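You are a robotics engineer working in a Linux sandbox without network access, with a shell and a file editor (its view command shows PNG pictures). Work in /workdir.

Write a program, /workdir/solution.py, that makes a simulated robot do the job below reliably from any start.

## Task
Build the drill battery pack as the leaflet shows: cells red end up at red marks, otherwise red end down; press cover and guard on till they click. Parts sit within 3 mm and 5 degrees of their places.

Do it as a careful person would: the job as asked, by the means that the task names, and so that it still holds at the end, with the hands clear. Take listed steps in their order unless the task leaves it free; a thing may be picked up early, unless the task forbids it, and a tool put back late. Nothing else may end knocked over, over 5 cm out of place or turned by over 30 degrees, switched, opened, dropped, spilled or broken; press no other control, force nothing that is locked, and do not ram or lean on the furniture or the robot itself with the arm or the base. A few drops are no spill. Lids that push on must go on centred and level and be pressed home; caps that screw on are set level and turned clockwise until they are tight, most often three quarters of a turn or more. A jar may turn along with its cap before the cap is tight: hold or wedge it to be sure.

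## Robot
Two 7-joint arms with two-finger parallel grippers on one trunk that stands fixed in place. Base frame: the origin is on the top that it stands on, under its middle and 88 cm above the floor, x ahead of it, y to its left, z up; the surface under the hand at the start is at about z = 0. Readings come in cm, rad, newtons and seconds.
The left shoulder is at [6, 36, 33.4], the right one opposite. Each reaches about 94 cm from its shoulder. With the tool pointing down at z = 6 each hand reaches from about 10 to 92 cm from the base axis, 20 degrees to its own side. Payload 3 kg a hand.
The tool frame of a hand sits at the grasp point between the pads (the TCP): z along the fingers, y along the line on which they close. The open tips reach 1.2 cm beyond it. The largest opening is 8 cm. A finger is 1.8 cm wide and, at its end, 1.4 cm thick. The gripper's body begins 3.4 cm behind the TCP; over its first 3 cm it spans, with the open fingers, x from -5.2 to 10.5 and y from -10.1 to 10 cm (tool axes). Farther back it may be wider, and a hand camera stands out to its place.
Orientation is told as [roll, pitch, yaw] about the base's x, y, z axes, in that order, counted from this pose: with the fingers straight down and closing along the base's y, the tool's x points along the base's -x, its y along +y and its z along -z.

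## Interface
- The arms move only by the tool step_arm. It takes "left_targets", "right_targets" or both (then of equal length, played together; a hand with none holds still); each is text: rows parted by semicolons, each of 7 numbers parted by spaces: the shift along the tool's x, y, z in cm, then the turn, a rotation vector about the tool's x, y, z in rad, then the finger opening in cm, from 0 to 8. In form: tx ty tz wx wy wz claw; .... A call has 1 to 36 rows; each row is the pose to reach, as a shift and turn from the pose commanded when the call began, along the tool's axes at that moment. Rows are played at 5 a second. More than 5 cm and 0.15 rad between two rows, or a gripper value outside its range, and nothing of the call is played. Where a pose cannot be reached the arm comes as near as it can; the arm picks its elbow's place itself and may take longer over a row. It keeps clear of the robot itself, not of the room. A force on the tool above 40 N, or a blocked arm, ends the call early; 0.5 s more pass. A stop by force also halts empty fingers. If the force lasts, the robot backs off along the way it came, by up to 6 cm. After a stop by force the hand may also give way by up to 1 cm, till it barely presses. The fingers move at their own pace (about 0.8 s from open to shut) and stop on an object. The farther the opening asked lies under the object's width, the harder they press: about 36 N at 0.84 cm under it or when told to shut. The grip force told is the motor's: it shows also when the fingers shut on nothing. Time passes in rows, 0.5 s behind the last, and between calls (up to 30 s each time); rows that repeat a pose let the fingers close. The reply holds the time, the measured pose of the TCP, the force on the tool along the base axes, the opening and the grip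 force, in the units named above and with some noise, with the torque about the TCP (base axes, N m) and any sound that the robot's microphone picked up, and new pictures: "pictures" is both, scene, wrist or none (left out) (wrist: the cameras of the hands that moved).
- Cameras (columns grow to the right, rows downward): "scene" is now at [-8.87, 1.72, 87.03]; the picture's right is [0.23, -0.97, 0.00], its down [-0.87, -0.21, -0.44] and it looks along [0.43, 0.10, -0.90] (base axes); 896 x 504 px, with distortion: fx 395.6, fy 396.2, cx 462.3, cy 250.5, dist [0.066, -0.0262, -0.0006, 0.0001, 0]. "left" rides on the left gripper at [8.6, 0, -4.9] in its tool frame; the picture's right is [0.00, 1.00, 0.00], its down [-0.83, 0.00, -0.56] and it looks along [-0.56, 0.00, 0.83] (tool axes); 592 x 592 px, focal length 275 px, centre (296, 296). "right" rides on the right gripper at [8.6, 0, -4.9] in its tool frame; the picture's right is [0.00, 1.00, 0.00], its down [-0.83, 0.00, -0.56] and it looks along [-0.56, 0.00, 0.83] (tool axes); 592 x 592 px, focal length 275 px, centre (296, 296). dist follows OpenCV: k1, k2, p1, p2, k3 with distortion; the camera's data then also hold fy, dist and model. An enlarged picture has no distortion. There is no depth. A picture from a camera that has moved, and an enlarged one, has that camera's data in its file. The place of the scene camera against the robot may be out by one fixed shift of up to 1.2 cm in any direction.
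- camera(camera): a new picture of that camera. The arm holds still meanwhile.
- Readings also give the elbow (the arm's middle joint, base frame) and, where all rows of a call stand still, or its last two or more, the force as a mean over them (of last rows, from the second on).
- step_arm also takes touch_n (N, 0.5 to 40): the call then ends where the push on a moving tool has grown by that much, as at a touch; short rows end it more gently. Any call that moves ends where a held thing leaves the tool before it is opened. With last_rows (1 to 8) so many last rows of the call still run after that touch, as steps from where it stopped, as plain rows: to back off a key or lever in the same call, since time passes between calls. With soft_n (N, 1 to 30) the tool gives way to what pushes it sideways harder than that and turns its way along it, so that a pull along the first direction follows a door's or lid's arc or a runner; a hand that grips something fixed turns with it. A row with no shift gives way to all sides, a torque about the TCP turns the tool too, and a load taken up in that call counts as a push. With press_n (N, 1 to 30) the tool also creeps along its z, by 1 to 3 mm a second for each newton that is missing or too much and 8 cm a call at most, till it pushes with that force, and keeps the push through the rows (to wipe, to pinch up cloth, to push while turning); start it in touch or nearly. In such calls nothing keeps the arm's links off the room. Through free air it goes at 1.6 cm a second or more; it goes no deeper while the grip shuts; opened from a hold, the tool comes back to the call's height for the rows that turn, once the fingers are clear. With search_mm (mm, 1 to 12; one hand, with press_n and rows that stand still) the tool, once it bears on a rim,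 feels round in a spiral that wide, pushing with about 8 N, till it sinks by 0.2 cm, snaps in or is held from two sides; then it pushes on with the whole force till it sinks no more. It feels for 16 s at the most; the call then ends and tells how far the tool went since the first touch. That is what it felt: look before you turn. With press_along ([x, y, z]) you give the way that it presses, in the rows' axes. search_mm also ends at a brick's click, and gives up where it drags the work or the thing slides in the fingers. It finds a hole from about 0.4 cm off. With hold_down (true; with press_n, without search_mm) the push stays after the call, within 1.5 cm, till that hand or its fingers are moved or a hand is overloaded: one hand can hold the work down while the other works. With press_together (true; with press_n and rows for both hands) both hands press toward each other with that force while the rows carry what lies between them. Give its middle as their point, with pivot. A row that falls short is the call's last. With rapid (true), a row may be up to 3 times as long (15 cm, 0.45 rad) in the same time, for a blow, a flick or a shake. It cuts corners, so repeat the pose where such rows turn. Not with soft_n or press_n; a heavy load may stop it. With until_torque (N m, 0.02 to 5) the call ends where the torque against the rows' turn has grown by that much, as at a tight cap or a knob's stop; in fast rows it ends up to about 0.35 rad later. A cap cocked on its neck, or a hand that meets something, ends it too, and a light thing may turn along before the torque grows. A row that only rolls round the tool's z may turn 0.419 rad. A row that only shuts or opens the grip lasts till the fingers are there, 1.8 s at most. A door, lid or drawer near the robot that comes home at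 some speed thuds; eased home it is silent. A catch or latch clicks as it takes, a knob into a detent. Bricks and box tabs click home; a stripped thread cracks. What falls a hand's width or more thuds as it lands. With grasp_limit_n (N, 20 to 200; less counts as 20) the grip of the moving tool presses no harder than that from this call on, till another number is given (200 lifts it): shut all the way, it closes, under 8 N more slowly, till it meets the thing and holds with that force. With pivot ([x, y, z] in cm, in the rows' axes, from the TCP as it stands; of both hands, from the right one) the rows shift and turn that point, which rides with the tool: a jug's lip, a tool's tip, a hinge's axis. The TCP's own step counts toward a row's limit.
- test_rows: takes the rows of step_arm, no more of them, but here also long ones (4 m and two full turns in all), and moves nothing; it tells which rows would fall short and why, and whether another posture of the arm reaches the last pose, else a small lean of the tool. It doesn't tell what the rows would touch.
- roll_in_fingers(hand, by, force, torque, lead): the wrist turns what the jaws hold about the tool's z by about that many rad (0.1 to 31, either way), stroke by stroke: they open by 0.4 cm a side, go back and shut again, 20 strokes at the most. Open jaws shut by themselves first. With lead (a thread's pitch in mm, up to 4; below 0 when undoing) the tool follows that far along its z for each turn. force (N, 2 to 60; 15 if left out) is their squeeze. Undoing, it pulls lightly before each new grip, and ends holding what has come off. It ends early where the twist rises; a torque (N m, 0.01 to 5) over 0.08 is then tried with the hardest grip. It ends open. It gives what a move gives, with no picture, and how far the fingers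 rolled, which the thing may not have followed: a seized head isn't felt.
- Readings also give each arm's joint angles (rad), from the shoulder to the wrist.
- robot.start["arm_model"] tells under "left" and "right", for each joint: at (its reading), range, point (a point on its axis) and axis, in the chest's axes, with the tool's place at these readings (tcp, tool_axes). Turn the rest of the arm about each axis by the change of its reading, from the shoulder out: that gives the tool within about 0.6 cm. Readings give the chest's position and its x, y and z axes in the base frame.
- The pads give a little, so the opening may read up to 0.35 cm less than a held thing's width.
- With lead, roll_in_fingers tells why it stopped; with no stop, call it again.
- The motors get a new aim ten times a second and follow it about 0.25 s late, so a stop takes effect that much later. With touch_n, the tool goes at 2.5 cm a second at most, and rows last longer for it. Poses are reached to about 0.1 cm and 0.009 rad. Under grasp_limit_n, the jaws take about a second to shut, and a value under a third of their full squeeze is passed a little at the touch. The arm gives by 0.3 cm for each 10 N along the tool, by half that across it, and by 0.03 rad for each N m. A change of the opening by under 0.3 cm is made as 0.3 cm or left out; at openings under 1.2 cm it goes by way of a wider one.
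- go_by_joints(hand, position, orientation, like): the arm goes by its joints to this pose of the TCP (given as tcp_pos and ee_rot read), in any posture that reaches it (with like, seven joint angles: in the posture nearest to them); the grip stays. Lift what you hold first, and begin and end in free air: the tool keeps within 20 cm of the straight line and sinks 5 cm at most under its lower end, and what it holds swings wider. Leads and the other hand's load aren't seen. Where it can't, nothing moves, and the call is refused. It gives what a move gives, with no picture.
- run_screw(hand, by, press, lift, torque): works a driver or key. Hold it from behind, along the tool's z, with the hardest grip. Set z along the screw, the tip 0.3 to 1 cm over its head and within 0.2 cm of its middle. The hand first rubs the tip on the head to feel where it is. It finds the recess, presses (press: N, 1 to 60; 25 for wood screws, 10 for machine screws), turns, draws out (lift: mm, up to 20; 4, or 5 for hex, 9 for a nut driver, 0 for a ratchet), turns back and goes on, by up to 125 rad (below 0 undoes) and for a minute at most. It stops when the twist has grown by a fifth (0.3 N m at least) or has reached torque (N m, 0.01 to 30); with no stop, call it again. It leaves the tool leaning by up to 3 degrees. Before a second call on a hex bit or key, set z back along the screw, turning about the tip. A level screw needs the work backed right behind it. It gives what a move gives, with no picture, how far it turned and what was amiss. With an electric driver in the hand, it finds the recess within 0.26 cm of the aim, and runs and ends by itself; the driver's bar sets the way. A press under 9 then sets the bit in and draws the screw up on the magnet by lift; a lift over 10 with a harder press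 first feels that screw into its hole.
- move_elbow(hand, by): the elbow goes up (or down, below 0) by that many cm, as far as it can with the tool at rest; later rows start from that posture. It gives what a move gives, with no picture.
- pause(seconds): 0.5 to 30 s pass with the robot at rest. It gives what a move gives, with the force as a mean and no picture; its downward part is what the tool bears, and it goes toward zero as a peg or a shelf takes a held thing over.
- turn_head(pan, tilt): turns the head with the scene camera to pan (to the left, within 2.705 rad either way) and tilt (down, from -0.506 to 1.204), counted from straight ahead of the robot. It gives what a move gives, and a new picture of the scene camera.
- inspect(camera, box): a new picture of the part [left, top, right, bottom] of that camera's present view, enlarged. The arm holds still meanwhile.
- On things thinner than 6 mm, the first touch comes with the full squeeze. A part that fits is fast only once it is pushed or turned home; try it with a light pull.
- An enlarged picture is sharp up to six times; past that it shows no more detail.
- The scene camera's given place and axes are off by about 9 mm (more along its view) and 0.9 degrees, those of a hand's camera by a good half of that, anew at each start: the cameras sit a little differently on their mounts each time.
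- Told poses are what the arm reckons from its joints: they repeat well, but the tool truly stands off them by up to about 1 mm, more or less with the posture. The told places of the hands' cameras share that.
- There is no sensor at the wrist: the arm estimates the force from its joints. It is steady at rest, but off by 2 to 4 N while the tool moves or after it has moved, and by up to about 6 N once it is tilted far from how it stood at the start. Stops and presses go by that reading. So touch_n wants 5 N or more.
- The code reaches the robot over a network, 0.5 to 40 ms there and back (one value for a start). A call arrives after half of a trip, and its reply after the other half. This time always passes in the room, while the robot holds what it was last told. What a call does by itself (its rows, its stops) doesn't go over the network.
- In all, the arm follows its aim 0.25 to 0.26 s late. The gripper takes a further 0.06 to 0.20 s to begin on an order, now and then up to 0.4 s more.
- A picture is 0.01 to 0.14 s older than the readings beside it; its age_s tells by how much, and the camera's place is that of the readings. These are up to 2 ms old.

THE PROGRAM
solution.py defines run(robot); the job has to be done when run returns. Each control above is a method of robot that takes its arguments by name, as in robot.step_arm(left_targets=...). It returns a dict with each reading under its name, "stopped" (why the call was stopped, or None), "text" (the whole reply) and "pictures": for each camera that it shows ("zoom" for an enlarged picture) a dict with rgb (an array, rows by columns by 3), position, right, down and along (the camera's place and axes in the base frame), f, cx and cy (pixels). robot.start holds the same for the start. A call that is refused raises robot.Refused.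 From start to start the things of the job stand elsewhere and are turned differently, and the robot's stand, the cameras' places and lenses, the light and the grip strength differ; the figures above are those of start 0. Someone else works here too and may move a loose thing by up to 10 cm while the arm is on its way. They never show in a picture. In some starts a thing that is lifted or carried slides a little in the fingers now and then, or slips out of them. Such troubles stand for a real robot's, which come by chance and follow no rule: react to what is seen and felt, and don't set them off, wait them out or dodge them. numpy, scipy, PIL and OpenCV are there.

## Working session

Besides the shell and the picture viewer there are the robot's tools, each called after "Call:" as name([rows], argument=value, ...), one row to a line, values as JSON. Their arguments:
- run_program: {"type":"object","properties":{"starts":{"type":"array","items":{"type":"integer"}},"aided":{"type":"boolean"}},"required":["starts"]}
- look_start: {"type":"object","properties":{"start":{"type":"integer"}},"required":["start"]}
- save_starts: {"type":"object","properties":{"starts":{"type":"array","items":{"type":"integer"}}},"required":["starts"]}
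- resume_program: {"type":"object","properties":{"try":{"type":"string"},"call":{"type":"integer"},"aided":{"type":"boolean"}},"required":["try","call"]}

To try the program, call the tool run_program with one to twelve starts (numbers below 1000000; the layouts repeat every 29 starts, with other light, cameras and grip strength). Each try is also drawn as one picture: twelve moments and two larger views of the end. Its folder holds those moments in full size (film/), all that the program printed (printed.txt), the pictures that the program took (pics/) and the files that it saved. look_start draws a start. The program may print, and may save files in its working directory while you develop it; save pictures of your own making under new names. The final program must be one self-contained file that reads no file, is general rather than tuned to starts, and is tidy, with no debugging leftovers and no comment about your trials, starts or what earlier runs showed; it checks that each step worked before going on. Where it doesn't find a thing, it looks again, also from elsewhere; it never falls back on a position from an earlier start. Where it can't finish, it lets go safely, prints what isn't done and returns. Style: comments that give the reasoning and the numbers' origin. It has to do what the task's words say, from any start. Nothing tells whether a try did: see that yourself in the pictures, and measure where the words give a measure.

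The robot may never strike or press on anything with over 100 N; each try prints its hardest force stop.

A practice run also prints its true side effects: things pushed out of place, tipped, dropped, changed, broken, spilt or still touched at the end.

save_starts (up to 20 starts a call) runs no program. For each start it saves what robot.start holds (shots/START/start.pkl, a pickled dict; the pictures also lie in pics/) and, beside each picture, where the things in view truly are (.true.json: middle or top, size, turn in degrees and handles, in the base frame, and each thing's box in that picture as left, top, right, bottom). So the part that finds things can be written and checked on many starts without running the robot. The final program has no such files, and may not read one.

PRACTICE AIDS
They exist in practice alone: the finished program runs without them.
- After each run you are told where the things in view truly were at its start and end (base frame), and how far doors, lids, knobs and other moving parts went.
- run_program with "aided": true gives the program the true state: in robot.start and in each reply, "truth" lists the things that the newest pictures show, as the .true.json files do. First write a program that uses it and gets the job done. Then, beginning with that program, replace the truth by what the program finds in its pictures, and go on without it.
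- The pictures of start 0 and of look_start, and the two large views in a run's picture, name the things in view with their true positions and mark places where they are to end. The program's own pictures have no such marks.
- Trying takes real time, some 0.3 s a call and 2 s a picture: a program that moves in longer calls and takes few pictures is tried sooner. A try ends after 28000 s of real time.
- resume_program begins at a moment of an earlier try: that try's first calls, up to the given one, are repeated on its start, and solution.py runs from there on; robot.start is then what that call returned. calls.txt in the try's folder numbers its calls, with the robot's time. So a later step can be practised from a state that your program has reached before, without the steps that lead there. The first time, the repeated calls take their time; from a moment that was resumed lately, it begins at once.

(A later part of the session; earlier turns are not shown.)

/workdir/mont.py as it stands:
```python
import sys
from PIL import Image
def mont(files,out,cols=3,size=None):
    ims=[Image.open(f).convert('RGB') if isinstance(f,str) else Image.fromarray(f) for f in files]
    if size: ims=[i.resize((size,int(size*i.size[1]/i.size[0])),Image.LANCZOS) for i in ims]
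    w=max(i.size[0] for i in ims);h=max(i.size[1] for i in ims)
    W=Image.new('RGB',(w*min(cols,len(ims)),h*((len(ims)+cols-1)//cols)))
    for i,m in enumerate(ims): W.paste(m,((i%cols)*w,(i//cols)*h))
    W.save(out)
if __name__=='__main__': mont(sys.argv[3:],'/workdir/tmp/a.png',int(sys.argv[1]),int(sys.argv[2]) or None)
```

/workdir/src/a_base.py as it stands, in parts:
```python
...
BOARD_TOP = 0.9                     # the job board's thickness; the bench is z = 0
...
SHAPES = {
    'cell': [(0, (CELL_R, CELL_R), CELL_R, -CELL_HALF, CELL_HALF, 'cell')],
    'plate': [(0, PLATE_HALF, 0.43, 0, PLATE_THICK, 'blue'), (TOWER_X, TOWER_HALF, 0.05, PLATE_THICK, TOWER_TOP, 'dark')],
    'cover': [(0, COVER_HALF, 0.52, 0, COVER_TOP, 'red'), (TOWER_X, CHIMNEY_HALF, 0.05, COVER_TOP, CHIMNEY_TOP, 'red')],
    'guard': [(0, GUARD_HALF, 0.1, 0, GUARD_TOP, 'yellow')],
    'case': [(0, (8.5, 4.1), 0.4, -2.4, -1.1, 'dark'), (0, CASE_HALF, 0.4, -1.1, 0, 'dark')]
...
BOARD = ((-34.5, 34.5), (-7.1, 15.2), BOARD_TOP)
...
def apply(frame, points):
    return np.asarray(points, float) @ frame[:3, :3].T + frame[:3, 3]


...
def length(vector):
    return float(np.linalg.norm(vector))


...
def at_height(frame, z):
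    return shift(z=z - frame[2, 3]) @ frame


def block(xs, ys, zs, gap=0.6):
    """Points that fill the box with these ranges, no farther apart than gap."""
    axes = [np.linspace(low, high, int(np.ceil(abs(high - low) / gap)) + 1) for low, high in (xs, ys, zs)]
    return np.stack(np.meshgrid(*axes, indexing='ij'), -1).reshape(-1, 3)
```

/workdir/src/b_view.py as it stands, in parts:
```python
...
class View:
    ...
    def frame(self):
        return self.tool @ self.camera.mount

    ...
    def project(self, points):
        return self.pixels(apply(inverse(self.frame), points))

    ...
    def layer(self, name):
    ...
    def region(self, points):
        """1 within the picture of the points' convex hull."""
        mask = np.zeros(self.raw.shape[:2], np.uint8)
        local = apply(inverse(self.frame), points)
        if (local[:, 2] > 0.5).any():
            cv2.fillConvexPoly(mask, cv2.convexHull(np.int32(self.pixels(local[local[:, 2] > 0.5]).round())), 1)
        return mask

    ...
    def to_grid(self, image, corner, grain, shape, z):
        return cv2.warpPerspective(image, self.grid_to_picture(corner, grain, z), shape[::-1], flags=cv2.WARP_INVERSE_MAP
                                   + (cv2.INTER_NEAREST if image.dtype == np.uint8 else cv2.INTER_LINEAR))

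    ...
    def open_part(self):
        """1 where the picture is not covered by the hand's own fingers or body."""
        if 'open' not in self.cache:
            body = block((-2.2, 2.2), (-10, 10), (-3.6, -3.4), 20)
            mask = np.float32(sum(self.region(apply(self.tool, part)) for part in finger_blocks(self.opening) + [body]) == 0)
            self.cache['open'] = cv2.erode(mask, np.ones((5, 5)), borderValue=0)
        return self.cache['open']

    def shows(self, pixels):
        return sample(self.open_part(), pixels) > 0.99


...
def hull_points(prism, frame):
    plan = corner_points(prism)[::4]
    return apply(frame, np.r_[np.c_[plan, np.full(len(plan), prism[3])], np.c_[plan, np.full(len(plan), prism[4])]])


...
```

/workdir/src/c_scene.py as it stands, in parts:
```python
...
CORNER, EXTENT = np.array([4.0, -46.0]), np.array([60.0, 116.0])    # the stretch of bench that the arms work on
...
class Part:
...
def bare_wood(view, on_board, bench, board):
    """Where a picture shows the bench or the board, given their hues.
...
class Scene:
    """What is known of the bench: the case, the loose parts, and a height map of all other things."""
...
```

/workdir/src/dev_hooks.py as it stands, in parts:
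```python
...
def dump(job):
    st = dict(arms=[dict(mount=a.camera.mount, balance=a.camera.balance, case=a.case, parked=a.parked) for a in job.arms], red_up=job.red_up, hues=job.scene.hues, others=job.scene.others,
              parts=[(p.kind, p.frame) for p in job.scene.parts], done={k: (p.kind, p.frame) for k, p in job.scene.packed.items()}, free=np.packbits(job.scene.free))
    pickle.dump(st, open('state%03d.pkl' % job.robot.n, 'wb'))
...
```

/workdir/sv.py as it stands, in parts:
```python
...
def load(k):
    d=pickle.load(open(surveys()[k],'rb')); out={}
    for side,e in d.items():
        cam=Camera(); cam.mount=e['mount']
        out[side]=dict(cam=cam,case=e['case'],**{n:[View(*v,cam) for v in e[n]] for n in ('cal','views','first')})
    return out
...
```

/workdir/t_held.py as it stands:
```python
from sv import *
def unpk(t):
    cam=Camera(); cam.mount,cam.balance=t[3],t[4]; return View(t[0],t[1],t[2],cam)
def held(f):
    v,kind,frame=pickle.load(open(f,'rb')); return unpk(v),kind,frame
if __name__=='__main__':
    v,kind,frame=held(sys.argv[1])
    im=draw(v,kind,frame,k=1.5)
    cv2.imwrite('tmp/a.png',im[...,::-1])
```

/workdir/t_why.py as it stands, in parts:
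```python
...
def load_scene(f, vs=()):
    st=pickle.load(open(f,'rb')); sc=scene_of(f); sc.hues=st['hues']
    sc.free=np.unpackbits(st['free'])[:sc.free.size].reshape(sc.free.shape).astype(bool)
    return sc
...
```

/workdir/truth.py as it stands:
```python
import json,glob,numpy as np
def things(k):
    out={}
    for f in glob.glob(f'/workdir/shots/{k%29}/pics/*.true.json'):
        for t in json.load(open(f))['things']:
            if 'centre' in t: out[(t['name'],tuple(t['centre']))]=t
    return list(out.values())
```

```bash
cd /workdir; cat src/dev_hooks.py; cat t_dial.py t_dial3.py; cat t_plan.py; cat tmp/l.py
```

```text
# ======== dev hooks
import pickle, time, traceback
np.set_printoptions(precision=3, suppress=True, linewidth=200)
LOG = open('log.txt', 'w')
def log(*a): print(*a, file=LOG, flush=True)
def pk(v): return (dict(rgb=v.raw, f=v.focal, cx=v.centre[0]+.5, cy=v.centre[1]+.5), v.tool, v.opening, v.camera.mount, v.camera.balance)
class Spy:
    def __init__(s, r): s.r, s.n, s.t, s.pics = r, 0, 0, 0
    def __getattr__(s, name):
        a = getattr(s.r, name)
        if name in ('start', 'Refused'): return a
        def f(**k):
            s.n += 1
            try: r = a(**k)
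            except s.r.Refused as e:
                s.n -= 1; log('  %s REFUSED %s' % (name, str(e)[:100]), k.get('hand'), np.round(k.get('position', 0), 1), np.round(k.get('orientation', 0), 2), np.round(k.get('like', 0), 1)); raise
            s.t = r.get('time', s.t)
            odd = [l for l in r['text'].split('\n') if not l.startswith(('left_', 'right_', 'time', 'chest', 'head', 'truth', 'left joints allow', 'right joints allow', 'hardest', 'stops so far', 'every row'))]
            if name in ('step_arm', 'go_by_joints'):
                h = k.get('hand') or ('left' if 'left_targets' in k else 'right')
                log('  #%d %.1f %s %s' % (s.n, s.t, name[:4], h[0]), np.round(r[h+'_tcp_pos'], 2), 'o%.2f' % r[h+'_opening'], 'F', r[h+'_contact_force'], 'q', np.round(r[h+'_joint angles'], 1), {x: y for x, y in k.items() if x.endswith(('_n', '_mm'))} or '', ' | '.join(odd)[:700 if 'press_n' in k else 200])
            elif name == 'test_rows' and odd: log('  #%d' % s.n, name, ' | '.join(odd)[:200])
            elif name != 'test_rows': log('  #%d %s' % (s.n, name))
            return r
        return f
def wrap(cls, name, before=None, after=None):
    old = getattr(cls, name)
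    def f(s, *a, **k):
        if before: before(s, *a)
        r = old(s, *a, **k)
        if after: after(s, r, *a)
        return r
    setattr(cls, name, f)
def d_stand(s): return '%s c%.1f tilt%.2f yaw%.0f' % (s.arm.side[0], s.cost, np.arccos(np.clip(-s.tool[2, 2], -1, 1)), np.degrees(np.arctan2(-s.tool[1, 0], -s.tool[0, 0])))
def dump(job):
    st = dict(arms=[dict(mount=a.camera.mount, balance=a.camera.balance, case=a.case, parked=a.parked) for a in job.arms], red_up=job.red_up, hues=job.scene.hues, others=job.scene.others,
              parts=[(p.kind, p.frame) for p in job.scene.parts], done={k: (p.kind, p.frame) for k, p in job.scene.packed.items()}, free=np.packbits(job.scene.free))
    pickle.dump(st, open('state%03d.pkl' % job.robot.n, 'wb'))
wrap(Job, 'do', lambda s, step: (log('STEP', step, 'after call', s.robot.n, 'cpu %.0f' % time.process_time()), dump(s) if step in ((-2, 1), 'plate', 'cover', 'guard') else 0))
wrap(Job, 'fetch', lambda s, r: log(' route %.1f' % r.cost, r.part.kind, r.part.frame[:3, 3].round(1), r.part.frame[:3, 2].round(2), d_stand(r.pick), 'gap', r.pick.hold.gap, '->', d_stand(r.place)))
wrap(Job, 'shove', lambda s, part, stand, move: log(' SHOVE', part.kind, part.frame[:3, 3], d_stand(stand), stand.tool[:3, 3], stand.tool[:3, 1], move))
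wrap(Job, 'set_aside', lambda s, *a: log(' ASIDE'))
wrap(Job, 'confirm', lambda s, *a: LAST.update(share=0, n=0), lambda s, r, arm, part: log('  confirm %.2f (%d)' % (LAST['share'], LAST['n']), LAST['frame'][:3, 3]-s.seats(part.kind)[0][:3, 3]))
wrap(Job, 'press_home', None, lambda s, r, *a: log('  press_home', r))
wrap(Job, 'find_parts', lambda s, views, known: pickle.dump([pk(v) for v in views], open('views%03d.pkl' % s.robot.n, 'wb')), lambda s, r, views, known: log(' found', r, [(p.kind[:2], *p.frame[:2, 3].round(1).tolist(), round(float(p.frame[2, 2]), 2)) for p in s.scene.parts]))
wrap(Job, 'calibrate', None, lambda s, r, arm, lift: log(' cal', arm.side, arm.case[:3, 3], heading(arm.case), between(pose(CAMERA_PLACE, CAMERA_AXES), arm.camera.mount)))
wrap(Scene, 'refit', None, lambda s, r, view, part: log('  refit %.2f' % r[1], r[0][:3, 3]-part.frame[:3, 3], between(part.frame, r[0])[3:]))
_fit = fit_part
LAST = {}
def fit_part(views, kind, *a, **k):
    r = _fit(views, kind, *a, **k); LAST['share'] = max(LAST.get('share', 0), r[1]); LAST['n'] = LAST.get('n', 0)+1; LAST['view'] = views[-1] if views else None; LAST['frame'] = r[0]; return r
def _held_before(s, viewer, holder): LAST.update(hold=holder.hold.frame, share=0, n=0)
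def _held(s, r, viewer, holder):
    log('  held %.2f (%d)' % (LAST['share'], LAST['n']), holder.hold.frame[:3, 3]-LAST['hold'][:3, 3], Rotation.from_matrix(holder.hold.frame[:3, :3]@LAST['hold'][:3, :3].T).as_rotvec())
    if holder.load.kind != 'cell' or LAST['share'] < .75: pickle.dump((pk(LAST['view']), holder.load.kind, holder.tool@holder.hold.frame), open('held%03d.pkl' % s.robot.n, 'wb'))
wrap(Job, 'find_held', _held_before, _held)
wrap(Job, 'lower', None, lambda s, r, arm, tool: log('  lowered %.2f' % r, between(tool, arm.tool)))
wrap(Arm, 'push', None, lambda s, r, *a: log('  pushed', r, 'part z %.2f' % ((s.tool@s.hold.frame)[2, 3]-s.case[2, 3]), s.reply[s.side+'_torque']))
_shown = shown
def _cc(s):
    def shown2(*a):
        r = _shown(*a); LAST['cc'].append(round(float(r), 2)); return r
    LAST['cc'] = []; globals()['shown'] = shown2
def _cc2(s, r): globals()['shown'] = _shown; log('  cells', LAST['cc'], len(r))
wrap(Job, 'check_cells', _cc, _cc2)
_init = Trouble.__init__
def _tr(s, *a): log(' TROUBLE', *a); Exception.__init__(s, *a)
Trouble.__init__ = _tr
STATE = None
def restore(job, st):
    for a, e in zip(job.arms, st['arms']): a.camera.mount, a.camera.balance, a.case, a.parked = e['mount'], e['balance'], e['case'], e['parked']
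    sc = job.scene = Scene(job.right.case); job.red_up = st['red_up']; sc.hues, sc.others = st['hues'], st['others']
    sc.free = np.unpackbits(st['free'])[:sc.free.size].reshape(sc.free.shape).astype(bool)
    sc.parts = [Part(*p) for p in st['parts']]; sc.packed = {k: Part(*p) for k, p in st['done'].items()}
_run = run
def run(robot):
    try: _run(Spy(robot))
    except Exception: log(traceback.format_exc()); raise
    log('END cpu %.0f' % time.process_time())

def resumed(robot, start, state):
    full = pickle.load(open('/workdir/shots/%d/start.pkl' % (start % 29), 'rb'))
    log('start keys', [k for k in full if k not in robot.start], list(robot.start['pictures']))
    for k in full: robot.start.setdefault(k, full[k])
    robot.start['pictures'] = full['pictures']
    job = Job(Spy(robot)); restore(job, pickle.load(open('/workdir/runs/' + state, 'rb')))
    return job
# dial coverage over all surveys
from t_why import *
from mont import mont
ims=[]; 
fs=sorted(glob.glob('/workdir/runs/02[0-9]_start*/views0[34]*.pkl'))
for f in fs:
    k=int(f.split('start')[1].split('/')[0]); d=f.rsplit('/',1)[0]
    sf=f'tmp/st/start{k}/state.pkl' if int(d.split('/')[-1][:3])<23 else f.replace('views','state')
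    try: st=pickle.load(open(sf,'rb'))
    except Exception: continue
    vs=[unpk(e) for e in pickle.load(open(f,'rb'))]
    sc=Scene(st['arms'][0]['case']); sc.parts=[Part(*p) for p in st['parts']]
    if '/026' in f:
        for v,a in zip(vs,st['arms']): v.camera.mount,v.camera.balance=a['mount'],a['balance']
    for v in vs:
        a=min(st['arms'],key=lambda a:np.abs(a['mount']-v.camera.mount).sum()); v.camera.mount=a['mount']
    sc.carve(vs); y=sc.case[1,3]
    if len(sys.argv)>1:
        import os; os.makedirs(f'tmp/st/start{k}',exist_ok=True); st['others']=sc.others; st['free']=np.packbits(sc.free); st['votes']=sc.votes; pickle.dump(st,open(f'tmp/st/start{k}/state.pkl','wb'))
    H=lambda x,yy: sc.others[int(round((x-4)/.15)),int(round((yy+46)/.15))]
    front=lambda yy,h: next((x for x in np.arange(43.5,52,.15) if H(x,yy)>h),0)
    ys=[yy for yy in np.arange(y-.5,y+6,.15) if H(47.2,yy)>4]
    print(k,k%29,'dial front %.1f y %.1f..%.1f top %.1f | body front'%(front(y+2.5,4),min(ys or [0])-y,max(ys or [0])-y,H(47.1,y+2.5)),[round(float(front(y+dy,7.9)),1) for dy in (-8,-5,-1,5.5)],'area %.0f'%((sc.others[:int(44/.15)]>0).sum()*.15**2))
    ims.append(hmap(sc,47,y,9,1)); 
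mont(ims,'tmp/a.png',9,150)
from t_why import *
import json
def row(sc,y): 
    H=lambda x,yy: sc.others[int(round((x-4)/.15)),int(round((yy+46)/.15))]
    return [np.array([H(x,y+dy) for dy in np.arange(.9,4.2,.3)]).tolist() for x in (46.4,47.2)]
for k,n in ((119,'040'),(118,'040')):
    d=f'runs/026_start{k}'; st=pickle.load(open(f'{d}/state{n}.pkl','rb')); vs=[unpk(e) for e in pickle.load(open(f'{d}/views{n}.pkl','rb'))]
    for v,a in zip(vs,st['arms']): v.camera.mount,v.camera.balance=a['mount'],a['balance']
    sc=Scene(st['arms'][0]['case']); sc.parts=[Part(*p) for p in st['parts']]; sc.carve(vs); print(k,*row(sc,13))
    if k==118:
        for i in range(len(vs)):
            s2=Scene(st['arms'][0]['case']); s2.parts=sc.parts; s2.hues=sc.hues; s2.carve(vs[:i]+vs[i+1:]); r=row(s2,13)
            if r!=row(sc,13): print('  without',i,*r)
    for f in sorted(glob.glob(d+'/views*.pkl'))[1:]:
        sc.parts=[]; sc.carve([unpk(e) for e in pickle.load(open(f,'rb'))]); print('   ',f[-7:-4],*row(sc,13))
# offline planning of the whole job from a state pkl (uses Job.do with stubs)
from t_meet import *
exec(open('/workdir/src/f_job.py').read())
def desc(s):
    z=s.tool[:3,2]; return '%s c%.1f tilt%.2f yaw%.0f%s'%(s.arm.side[0].upper(),s.cost,np.arccos(np.clip(-z[2],-1,1)),np.degrees(np.arctan2(-s.tool[1,0],-s.tool[0,0])),'' if s.hold.gap==WIDE else ' gap%.1f'%s.hold.gap)
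def plan_all(k,sc,thr=4):
    r=Rb(); r.start=pickle.load(open(f'shots/{k%29}/start.pkl','rb')); job=Job(r); job.scene=sc; arms=job.arms
    job.red_up={(c,r):(c%2==0)==(r<0) for r in (1,-1) for c in range(-2,3)}; t0=time.time(); txt=[]; T=[t0]; cur={}
    def dt(): T.append(time.time()); return T[-1]-T[-2]
    def fetch(route):
        cost,part,pick,place=route; extra=''; d=dt()
        if pick.arm is not place.arm:
            pick.arm.hold=pick.hold; m=meetings(pick.arm,place.arm,Chart(sc)); extra=' meet %d %.1f'%(len(m),m[0][0].cost+m[0][1].cost if m else -1)
        if cost-2.5*bool(extra)>thr or 'meet 0' in extra: txt.append('   %.1f %s (%.0f,%.0f%s) %s -> %s%s [%.0fs]'%(cost,part.kind,*part.frame[:2,3],'' if part.upright else ' lying',desc(pick),desc(place),extra,d))
        part.frame=place.tool@place.hold.frame; place.arm.aim=place.tool; cur['p']=part; dt(); return place.arm
    def fit_in(arm,step): sc.parts.remove(cur['p']); sc.packed[step]=cur['p']
    def aside(arm,spots): txt.append('     aside at %s'%cur['p'].frame[:3,3].round(1))
    def shove(part,stand,way): txt.append('   SHOVE %s %s by %s %s tcp %s [%.0fs]'%(part.kind,part.frame[:3,3].round(1),way.round(2),desc(stand),(stand.tool[:3,3].round(1),stand.tool[:3,1].round(2)),dt())); part.frame=shift(*way)@part.frame
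    job.fetch,job.fit_in,job.set_aside,job.shove=fetch,fit_in,aside,shove
    for step in job.steps_left():
        try: job.do(step)
        except Trouble as e: txt.append('   FAIL %s %s'%(step,e))
    print(k%29,'%.0fs'%(time.time()-t0)); print('\n'.join(txt),flush=True)
if __name__=='__main__':
    for f in sys.argv[1:]:
        if f.isdigit(): f=f'tmp/st/start{f}/state.pkl'
        sc=scene_of(f); k=int(f.split('start')[1].split('/')[0])
        plan_all(k,sc)
from truth import *
for k in range(29):
    T=things(k)
    cells=[t for t in T if t['name']=='pack cell']
    o={t['name']:t for t in T}
    f=lambda t:'(%.0f,%.0f,%.1f y%d t%d)'%(*t['centre'],t['yaw'],t['tilt'])
    loose=[t for t in cells if not (abs(t['centre'][0]-32.3)<.15 or abs(t['centre'][0]-38.5)<.15) or t['tilt'] not in (0,180)]
    print(k,len(cells),'P',f(o['link plate']) if 'link plate' in o else '','C',f(o['pack cover']) if 'pack cover' in o else '','G',f(o['contact guard']) if 'contact guard' in o else '','I%.0f'%o['tire inflator']['centre'][1] if 'tire inflator' in o else '',' '.join(f(t) for t in loose))
```

View /workdir/start0/pics/000_scene.png

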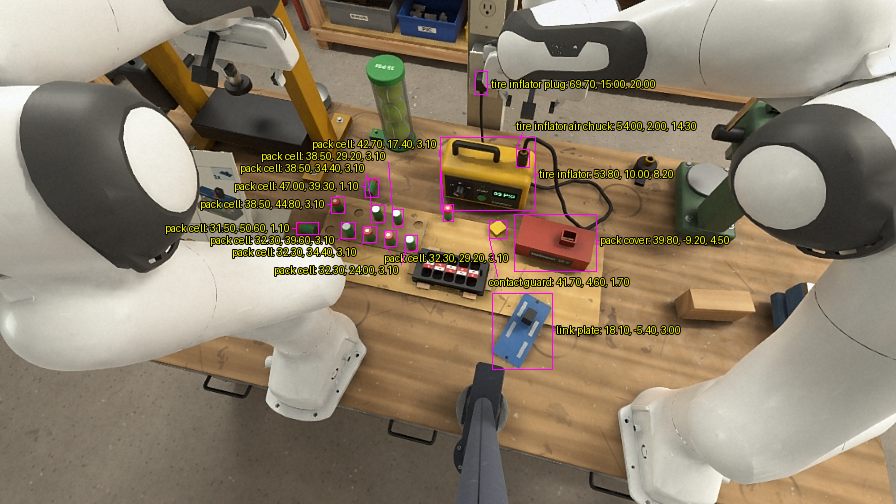

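```bash
cd /workdir && cat t_why.py t_meet.py | head -80; cat t_mask.py; python - <<'E'
from truth import *
for t in things(2):
    if 'inflator' in t['name'] or 'dial' in t['name']: print(t)
E
ls runs/026_start*/views*.pkl
```

```text
# t_why.py state.pkl x y [views.pkl...] : why no hand can take the part near x,y ; draws height map
from t_meet import *
from t_held import unpk
def load_scene(f, vs=()):
    st=pickle.load(open(f,'rb')); sc=scene_of(f); sc.hues=st['hues']
    sc.free=np.unpackbits(st['free'])[:sc.free.size].reshape(sc.free.shape).astype(bool)
    return sc
def hmap(sc,x,y,half=14,k=4,extra=None):
    i,j=((np.array([x,y])-CORNER)/sc.GRAIN).astype(int); n=int(half/sc.GRAIN)
    H=np.pad(sc.others,n)[i:i+2*n,j:j+2*n]
    im=cv2.applyColorMap(np.uint8(np.clip(H/20,0,1)*255),cv2.COLORMAP_JET)[:,:,::-1].copy(); im[H==0]=255
    im=cv2.resize(im,None,fx=k,fy=k,interpolation=cv2.INTER_NEAREST)
    def put(P,col):
        for p in P:
            u=((p[:2]-CORNER)/sc.GRAIN-(i-n,j-n)+.5)*k; cv2.circle(im,(int(u[1]),int(u[0])),1,col,-1)
    for p in sc.parts: put(apply(p.frame,skin(p.kind,.3)),(0,0,0))
    if extra is not None: put(extra,(255,0,255))
    return im[::-1,::-1].copy()
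def why(sc,part,arms):
    ch=Chart(sc)
    for hold in holds(part):
        for arm in arms:
            tools=np.reshape(alike(part,hold.gap),(-1,4,4))@inverse(hold.frame)
            f=ch.room(apply_all(tools,finger_points(hold.width+hold.gap)),0); h=ch.room(apply_all(tools,HAND_POINTS))
            k=np.argmax(np.minimum(f,h)); j=arm.posture(tools[k])
            s=best_stand(arm,hold,alike(part,hold.gap),hold.width+hold.gap,ch)
            if hold.gap==WIDE or s.arm: print(arm.side[0],'z',tools[k][:3,2].round(2),'gap',hold.gap,'fing',f[k],'hand',h[k],'strain',None if j is None else round(float(arm.strain(j[None])[0]),1),'link',None if j is None else ch.room(arm.link_points(j[None]))[0],'cost %.1f'%s.cost)
if __name__=='__main__':
    f=sys.argv[1]; x,y=map(float,sys.argv[2:4]); sc=load_scene(f); arms=arms_for(int(f.split('start')[1].split('/')[0]))
    part=min(sc.parts,key=lambda p:length(p.frame[:2,3]-(x,y)))
    if 'only' in sys.argv: sc.parts=[p for p in sc.parts if p.kind!='cell' or p is part]
    for v in sys.argv[4:]:
        if v.endswith('pkl'): sc.carve([unpk(e) for e in pickle.load(open(v,'rb'))])
    why(sc,part,arms)
    cv2.imwrite('tmp/a.png',hmap(sc,x,y)[:,:,::-1])
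from sv import *
class Rb: pass
def arms_for(k):
    r=Rb(); r.start=pickle.load(open(f'shots/{k%29}/start.pkl','rb')); return Arm(r,'right'),Arm(r,'left')
def scene_of(f):
    st=pickle.load(open(f,'rb')); sc=Scene(st['arms'][0]['case']); sc.others=st['others']; sc.parts=[Part(*p) for p in st['parts']]; sc.packed={k:Part(*p) for k,p in st['done'].items()}; return sc
if __name__=='__main__':
  R,L=arms_for(17); sc=scene_of('runs/016_start17/state039.pkl')
  print(L.low,L.high,R.low,R.high)
  L.hold=cell_hold(False); L.aim=tool_pose((41.8,43.5,4.7),np.radians(-106))
  hub=tool_pose((34,16.2,38)); q0=L.posture(hub)
  for g,t in meetings(L,R,Chart(sc))[:8]:
    path=np.linspace(q0,g.joints,20); T=L.forward(path)[0]
    print('%.1f %.1f'%(g.cost,t.cost),g.joints.round(1),t.joints.round(1),'x',g.tool[:3,0].round(1),'z',g.tool[:3,2].round(1),'minz %.1f'%T[:,2,3].min(),Rotation.from_matrix(g.tool[:3,:3]@DOWN).as_euler('xyz').round(2))
# t_mask.py RUNDIR VIEWS STATE x y z : crops round a point with the wood mask
from t_why import *
from mont import mont
def crops(d,vf,sf,p,half=4):
    vs=[unpk(e) for e in pickle.load(open(f'{d}/views{vf}.pkl','rb'))]; sc=load_scene(f'{d}/state{sf}.pkl')
    board = apply(at_height(sc.case, BOARD_TOP), block(*BOARD[:2], (0, 0), 1)); out=[]
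    for v in vs:
        c=v.project(np.array(p))
        if not v.shows(c): continue
        r=int(half*v.focal/length(v.frame[:3,3]-p)); clear=bare_wood(v, v.region(board) > 0, *sc.hues)
        cl=cv2.morphologyEx(np.uint8(clear), cv2.MORPH_CLOSE, np.ones((5, 5)))
        im=v.raw.copy(); im2=im.copy(); im2[cl>0]=(0,90,255); im2[clear]=(0,255,255)
        f=lambda im: cv2.resize(cv2.getRectSubPix(im,(2*r,2*r),(float(c[0]),float(c[1]))),(170,170),interpolation=cv2.INTER_NEAREST)
        out.append(np.vstack([f(im),f(im2)]))
    mont(out,'tmp/a.png',8)
if __name__=='__main__':
    a=sys.argv; crops(a[1],a[2],a[3],[float(x) for x in a[4:7]])
{'name': 'tire inflator plug', 'centre': [69.7, 15.0, 20.0], 'size': [2.8, 3.2, 3.4], 'yaw': -90.0, 'tilt': 90, 'foot_top_z': [18.4, 21.6], 'box': [52, 399, 92, 436]}
{'name': 'tire inflator air chuck', 'centre': [54.0, 2.0, 14.3], 'size': [2.5, 2.5, 3.6], 'yaw': -90.0, 'tilt': 0, 'foot_top_z': [12.5, 16.1]}
runs/026_start118/views040.pkl
runs/026_start118/views104.pkl
runs/026_start118/views279.pkl
runs/026_start118/views289.pkl
runs/026_start118/views304.pkl
runs/026_start118/views314.pkl
runs/026_start118/views338.pkl
runs/026_start118/views348.pkl
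runs/026_start119/views040.pkl
runs/026_start119/views249.pkl
runs/026_start119/views269.pkl
runs/026_start119/views279.pkl
runs/026_start119/views299.pkl
runs/026_start119/views309.pkl
runs/026_start119/views321.pkl
runs/026_start119/views331.pkl
runs/026_start119/views343.pkl
runs/026_start119/views353.pkl
runs/026_start124/views039.pkl
runs/026_start124/views124.pkl
runs/026_start124/views134.pkl
runs/026_start136/views040.pkl
```

```bash
cd /workdir && cat sv.py; cat > t_mask2.py <<'E'
from t_why import *
from mont import mont
d,n=sys.argv[1],sys.argv[2]; sf=sys.argv[3]
st=pickle.load(open(f'{d}/state{sf}.pkl','rb')); vs=[unpk(e) for e in pickle.load(open(f'{d}/views{n}.pkl','rb'))]
if n==sf:
    for v,a in zip(vs,st['arms']): v.camera.mount,v.camera.balance=a['mount'],a['balance']
sc=load_scene(f'{d}/state{sf}.pkl'); p=np.array([47.2,sc.case[1,3]+2.5,6.0]); half=3.5
board = apply(at_height(sc.case, BOARD_TOP), block(*BOARD[:2], (0, 0), 1)); out=[]
a=np.arange(0,6.3,.2); circ=np.concatenate([np.c_[np.full(len(a),x),p[1]+1.3*np.cos(a),6+1.3*np.sin(a)] for x in (46.3,48.2)])
for v in vs:
    c=v.project(p)
    if not v.shows(c): continue
    r=int(half*v.focal/length(v.frame[:3,3]-p)); clear=bare_wood(v, v.region(board) > 0, *sc.hues)
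    cl=cv2.morphologyEx(np.uint8(clear), cv2.MORPH_CLOSE, np.ones((5, 5)))
    im=np.uint8(255*(v.raw/255.)**.6); im2=im.copy(); im2[cl>0]=(0,90,255); im2[clear]=(0,255,255)
    def f(im,dots):
        o=cv2.resize(cv2.getRectSubPix(im,(2*r,2*r),(float(c[0]),float(c[1]))),(200,200),interpolation=cv2.INTER_NEAREST)
        if dots:
            for u in (v.project(circ)-c)*100/r+100: cv2.circle(o,(int(u[0]),int(u[1])),1,(255,0,0),-1)
        return o
    out.append(np.vstack([f(im,0),f(im2,1)]))
mont(out,'tmp/a.png',7)
E
python t_mask2.py runs/026_start118 040 040
```

```text
import pickle,glob,sys,time,os
exec(''.join(open(f).read() for f in sorted(glob.glob('/workdir/src/[a-e]_*.py'))))
from mont import mont
np.set_printoptions(precision=3,suppress=True,linewidth=200)
NOM=pose(CAMERA_PLACE,CAMERA_AXES)
def surveys():
    out={}
    for f in sorted(glob.glob('/workdir/runs/*/survey.pkl')):
        if int(f.split('/')[-2][:3])>=13: out[int(f.split('start')[-1].split('/')[0])]=f
    return out
def load(k):
    d=pickle.load(open(surveys()[k],'rb')); out={}
    for side,e in d.items():
        cam=Camera(); cam.mount=e['mount']
        out[side]=dict(cam=cam,case=e['case'],**{n:[View(*v,cam) for v in e[n]] for n in ('cal','views','first')})
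    return out
def draw(v,kind,frame,k=2,col=(0,255,255),im=None):
    if im is None: im=cv2.resize(v.raw,None,fx=k,fy=k,interpolation=cv2.INTER_CUBIC)
    for p,_,_ in outline_of(kind,apply(inverse(frame),v.frame[:3,3]),v.focal):
        for u in (v.project(apply(frame,p))+.5)*k:
            if abs(u).max()<1e4: cv2.circle(im,(int(u[0]),int(u[1])),1,col,-1)
    return im

def saved(run,name,mount=None):
    pic,tool,op,m=pickle.load(open(f'/workdir/runs/{run}/{name}.pkl','rb'))
    cam=Camera(); cam.mount=m if mount is None else mount
    return View(pic,tool,op,cam)
```

View /workdir/tmp/a.png

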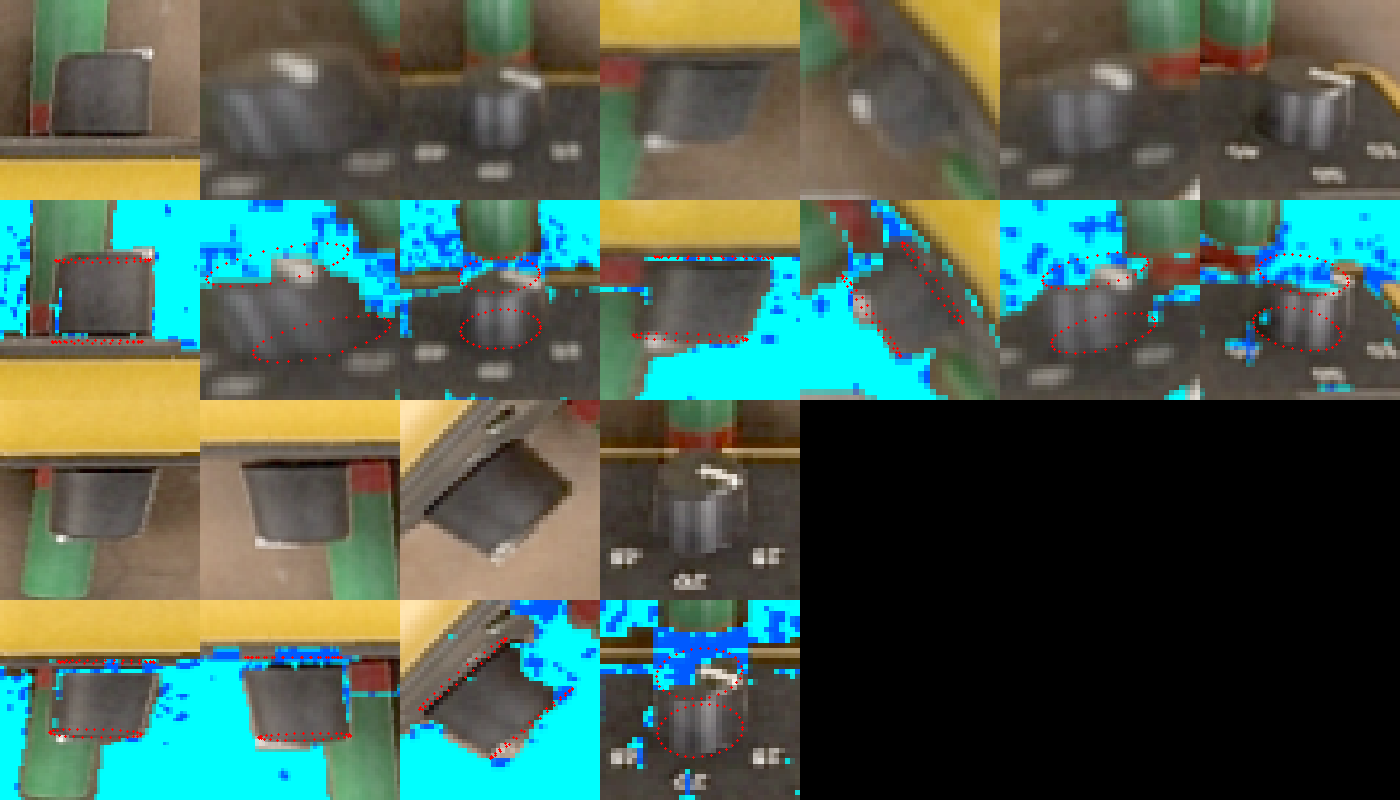

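```bash
cd /workdir && cat > t_var.py <<'E'
# carving variants: dial extents and phantom area
from t_why import *
def carve(self, views, filt, needle):
    board = apply(at_height(self.case, BOARD_TOP), block(*BOARD[:2], (0, 0), 1))
    for view in views:
        clear = bare_wood(view, view.region(board) > 0, *self.hues)
        for part in self.parts:
            for prism in SHAPES[part.kind]:
                clear |= (view.region(hull_points(prism, part.frame)) > 0) & (view.layer(prism[5]) > 0.3)
        clear = filt(np.uint8(clear)) * np.uint8(view.open_part())
        for z, free in zip(self.LEVELS, self.free):
            free |= view.to_grid(clear, CORNER, self.GRAIN, self.shape, z) > 0
def heights(self, needle):
    tops = np.r_[self.TALL, self.LEVELS[:0:-1]]
    h = np.where(self.free.all(0), 0, tops[np.argmin(self.free[::-1], axis=0)])
    self.others = cv2.dilate(cv2.erode(np.float32(h), np.ones((needle, needle))), np.ones((needle+2, needle+2)))
close=lambda m,k=5: cv2.morphologyEx(m, cv2.MORPH_CLOSE, np.ones((k,k)))
F={'close':close,'maj':lambda m: cv2.medianBlur(m,5),'maj+close':lambda m: close(cv2.medianBlur(m,5)),'maj3+close':lambda m: close(cv2.medianBlur(m,3)), 'maj7':lambda m: cv2.medianBlur(m,7)}
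R={}
fs=sorted(glob.glob('/workdir/runs/02[0-9]_start*/views0[34]*.pkl'))[int(sys.argv[1])::2]
for f in fs:
    k=int(f.split('start')[1].split('/')[0]); d=f.rsplit('/',1)[0]
    sf=f'tmp/st/start{k}/state.pkl'
    try: st=pickle.load(open(sf,'rb'))
    except Exception: continue
    vs=[unpk(e) for e in pickle.load(open(f,'rb'))]
    if '/026' in f:
        for v,a in zip(vs,st['arms']): v.camera.mount,v.camera.balance=a['mount'],a['balance']
    for v in vs:
        a=min(st['arms'],key=lambda a:np.abs(a['mount']-v.camera.mount).sum()); v.camera.mount=a['mount']
    for name,filt in F.items():
        sc=Scene(st['arms'][0]['case']); sc.parts=[Part(*p) for p in st['parts']]; sc.hues=st['hues']
        carve(sc,vs,filt,0); y=sc.case[1,3]
        for needle in (5,3):
            heights(sc,needle)
            H=lambda x,yy: sc.others[int(round((x-4)/.15)),int(round((yy+46)/.15))]
            # worst shortfall of the map under the true dial top
            a=np.linspace(-1.2,1.2,17); P=[(x,y+2.5+u,6+np.sqrt(1.3**2-u*u)) for x in np.arange(46.4,48.1,.15) for u in a]
            miss=np.mean([H(x,yy)<z-.4 for x,yy,z in P])
            front=next((x for x in np.arange(43.5,52,.15) if H(x,y+2.5)>4),0)
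            o=sc.others[int(10/.15):int(42/.15),int(16/.15):int(101/.15)]
            R.setdefault((name,needle),[]).append((k,miss,front,H(47.1,y+2.5),(o>0).sum()*.15**2,(o>3).sum()*.15**2))
pickle.dump(R,open(f'tmp/var{sys.argv[1]}.pkl','wb'))
E
(python t_var.py 0 & python t_var.py 1; wait); python - <<'E'
import pickle,numpy as np
np.set_printoptions(precision=2,suppress=True,linewidth=200)
A,B=[pickle.load(open(f'/workdir/tmp/var{i}.pkl','rb')) for i in (0,1)]
for k in A:
    a=np.array(A[k]+B[k]); print(k,'miss mean %.2f max %.2f (%d) | front %.1f..%.1f | top %.1f..%.1f med %.1f| area %.0f (med %.0f) >3: %.0f (med %.0f)'%(a[:,1].mean(),a[:,1].max(),a[a[:,1].argmax(),0],a[:,2].min(),a[:,2].max(),a[:,3].min(),a[:,3].max(),np.median(a[:,3]),a[:,4].mean(),np.median(a[:,4]),a[:,5].mean(),np.median(a[:,5])))
E
```

```text
('close', 5) miss mean 0.04 max 0.23 (118) | front 46.0..46.3 | top 7.5..8.8 med 8.2| area 78 (med 65) >3: 74 (med 61)
('close', 3) miss mean 0.03 max 0.16 (48) | front 46.0..46.3 | top 7.8..9.0 med 8.5| area 78 (med 65) >3: 74 (med 62)
('maj', 5) miss mean 0.01 max 0.06 (48) | front 46.0..46.3 | top 7.5..8.8 med 8.5| area 78 (med 65) >3: 74 (med 62)
('maj', 3) miss mean 0.01 max 0.06 (48) | front 46.0..46.3 | top 7.8..9.2 med 8.8| area 79 (med 66) >3: 75 (med 62)
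('maj+close', 5) miss mean 0.01 max 0.09 (48) | front 46.0..46.3 | top 7.5..8.8 med 8.5| area 78 (med 65) >3: 74 (med 62)
('maj+close', 3) miss mean 0.01 max 0.07 (48) | front 46.0..46.3 | top 7.8..9.2 med 8.8| area 78 (med 65) >3: 75 (med 62)
('maj3+close', 5) miss mean 0.02 max 0.14 (48) | front 46.0..46.3 | top 7.5..8.8 med 8.5| area 78 (med 65) >3: 74 (med 62)
('maj3+close', 3) miss mean 0.01 max 0.12 (48) | front 46.0..46.3 | top 7.8..9.2 med 8.8| area 79 (med 65) >3: 75 (med 62)
('maj7', 5) miss mean 0.01 max 0.07 (48) | front 46.0..46.3 | top 7.8..8.8 med 8.5| area 78 (med 65) >3: 74 (med 62)
('maj7', 3) miss mean 0.01 max 0.07 (48) | front 46.0..46.3 | top 7.8..9.2 med 8.8| area 78 (med 65) >3: 75 (med 62)
```

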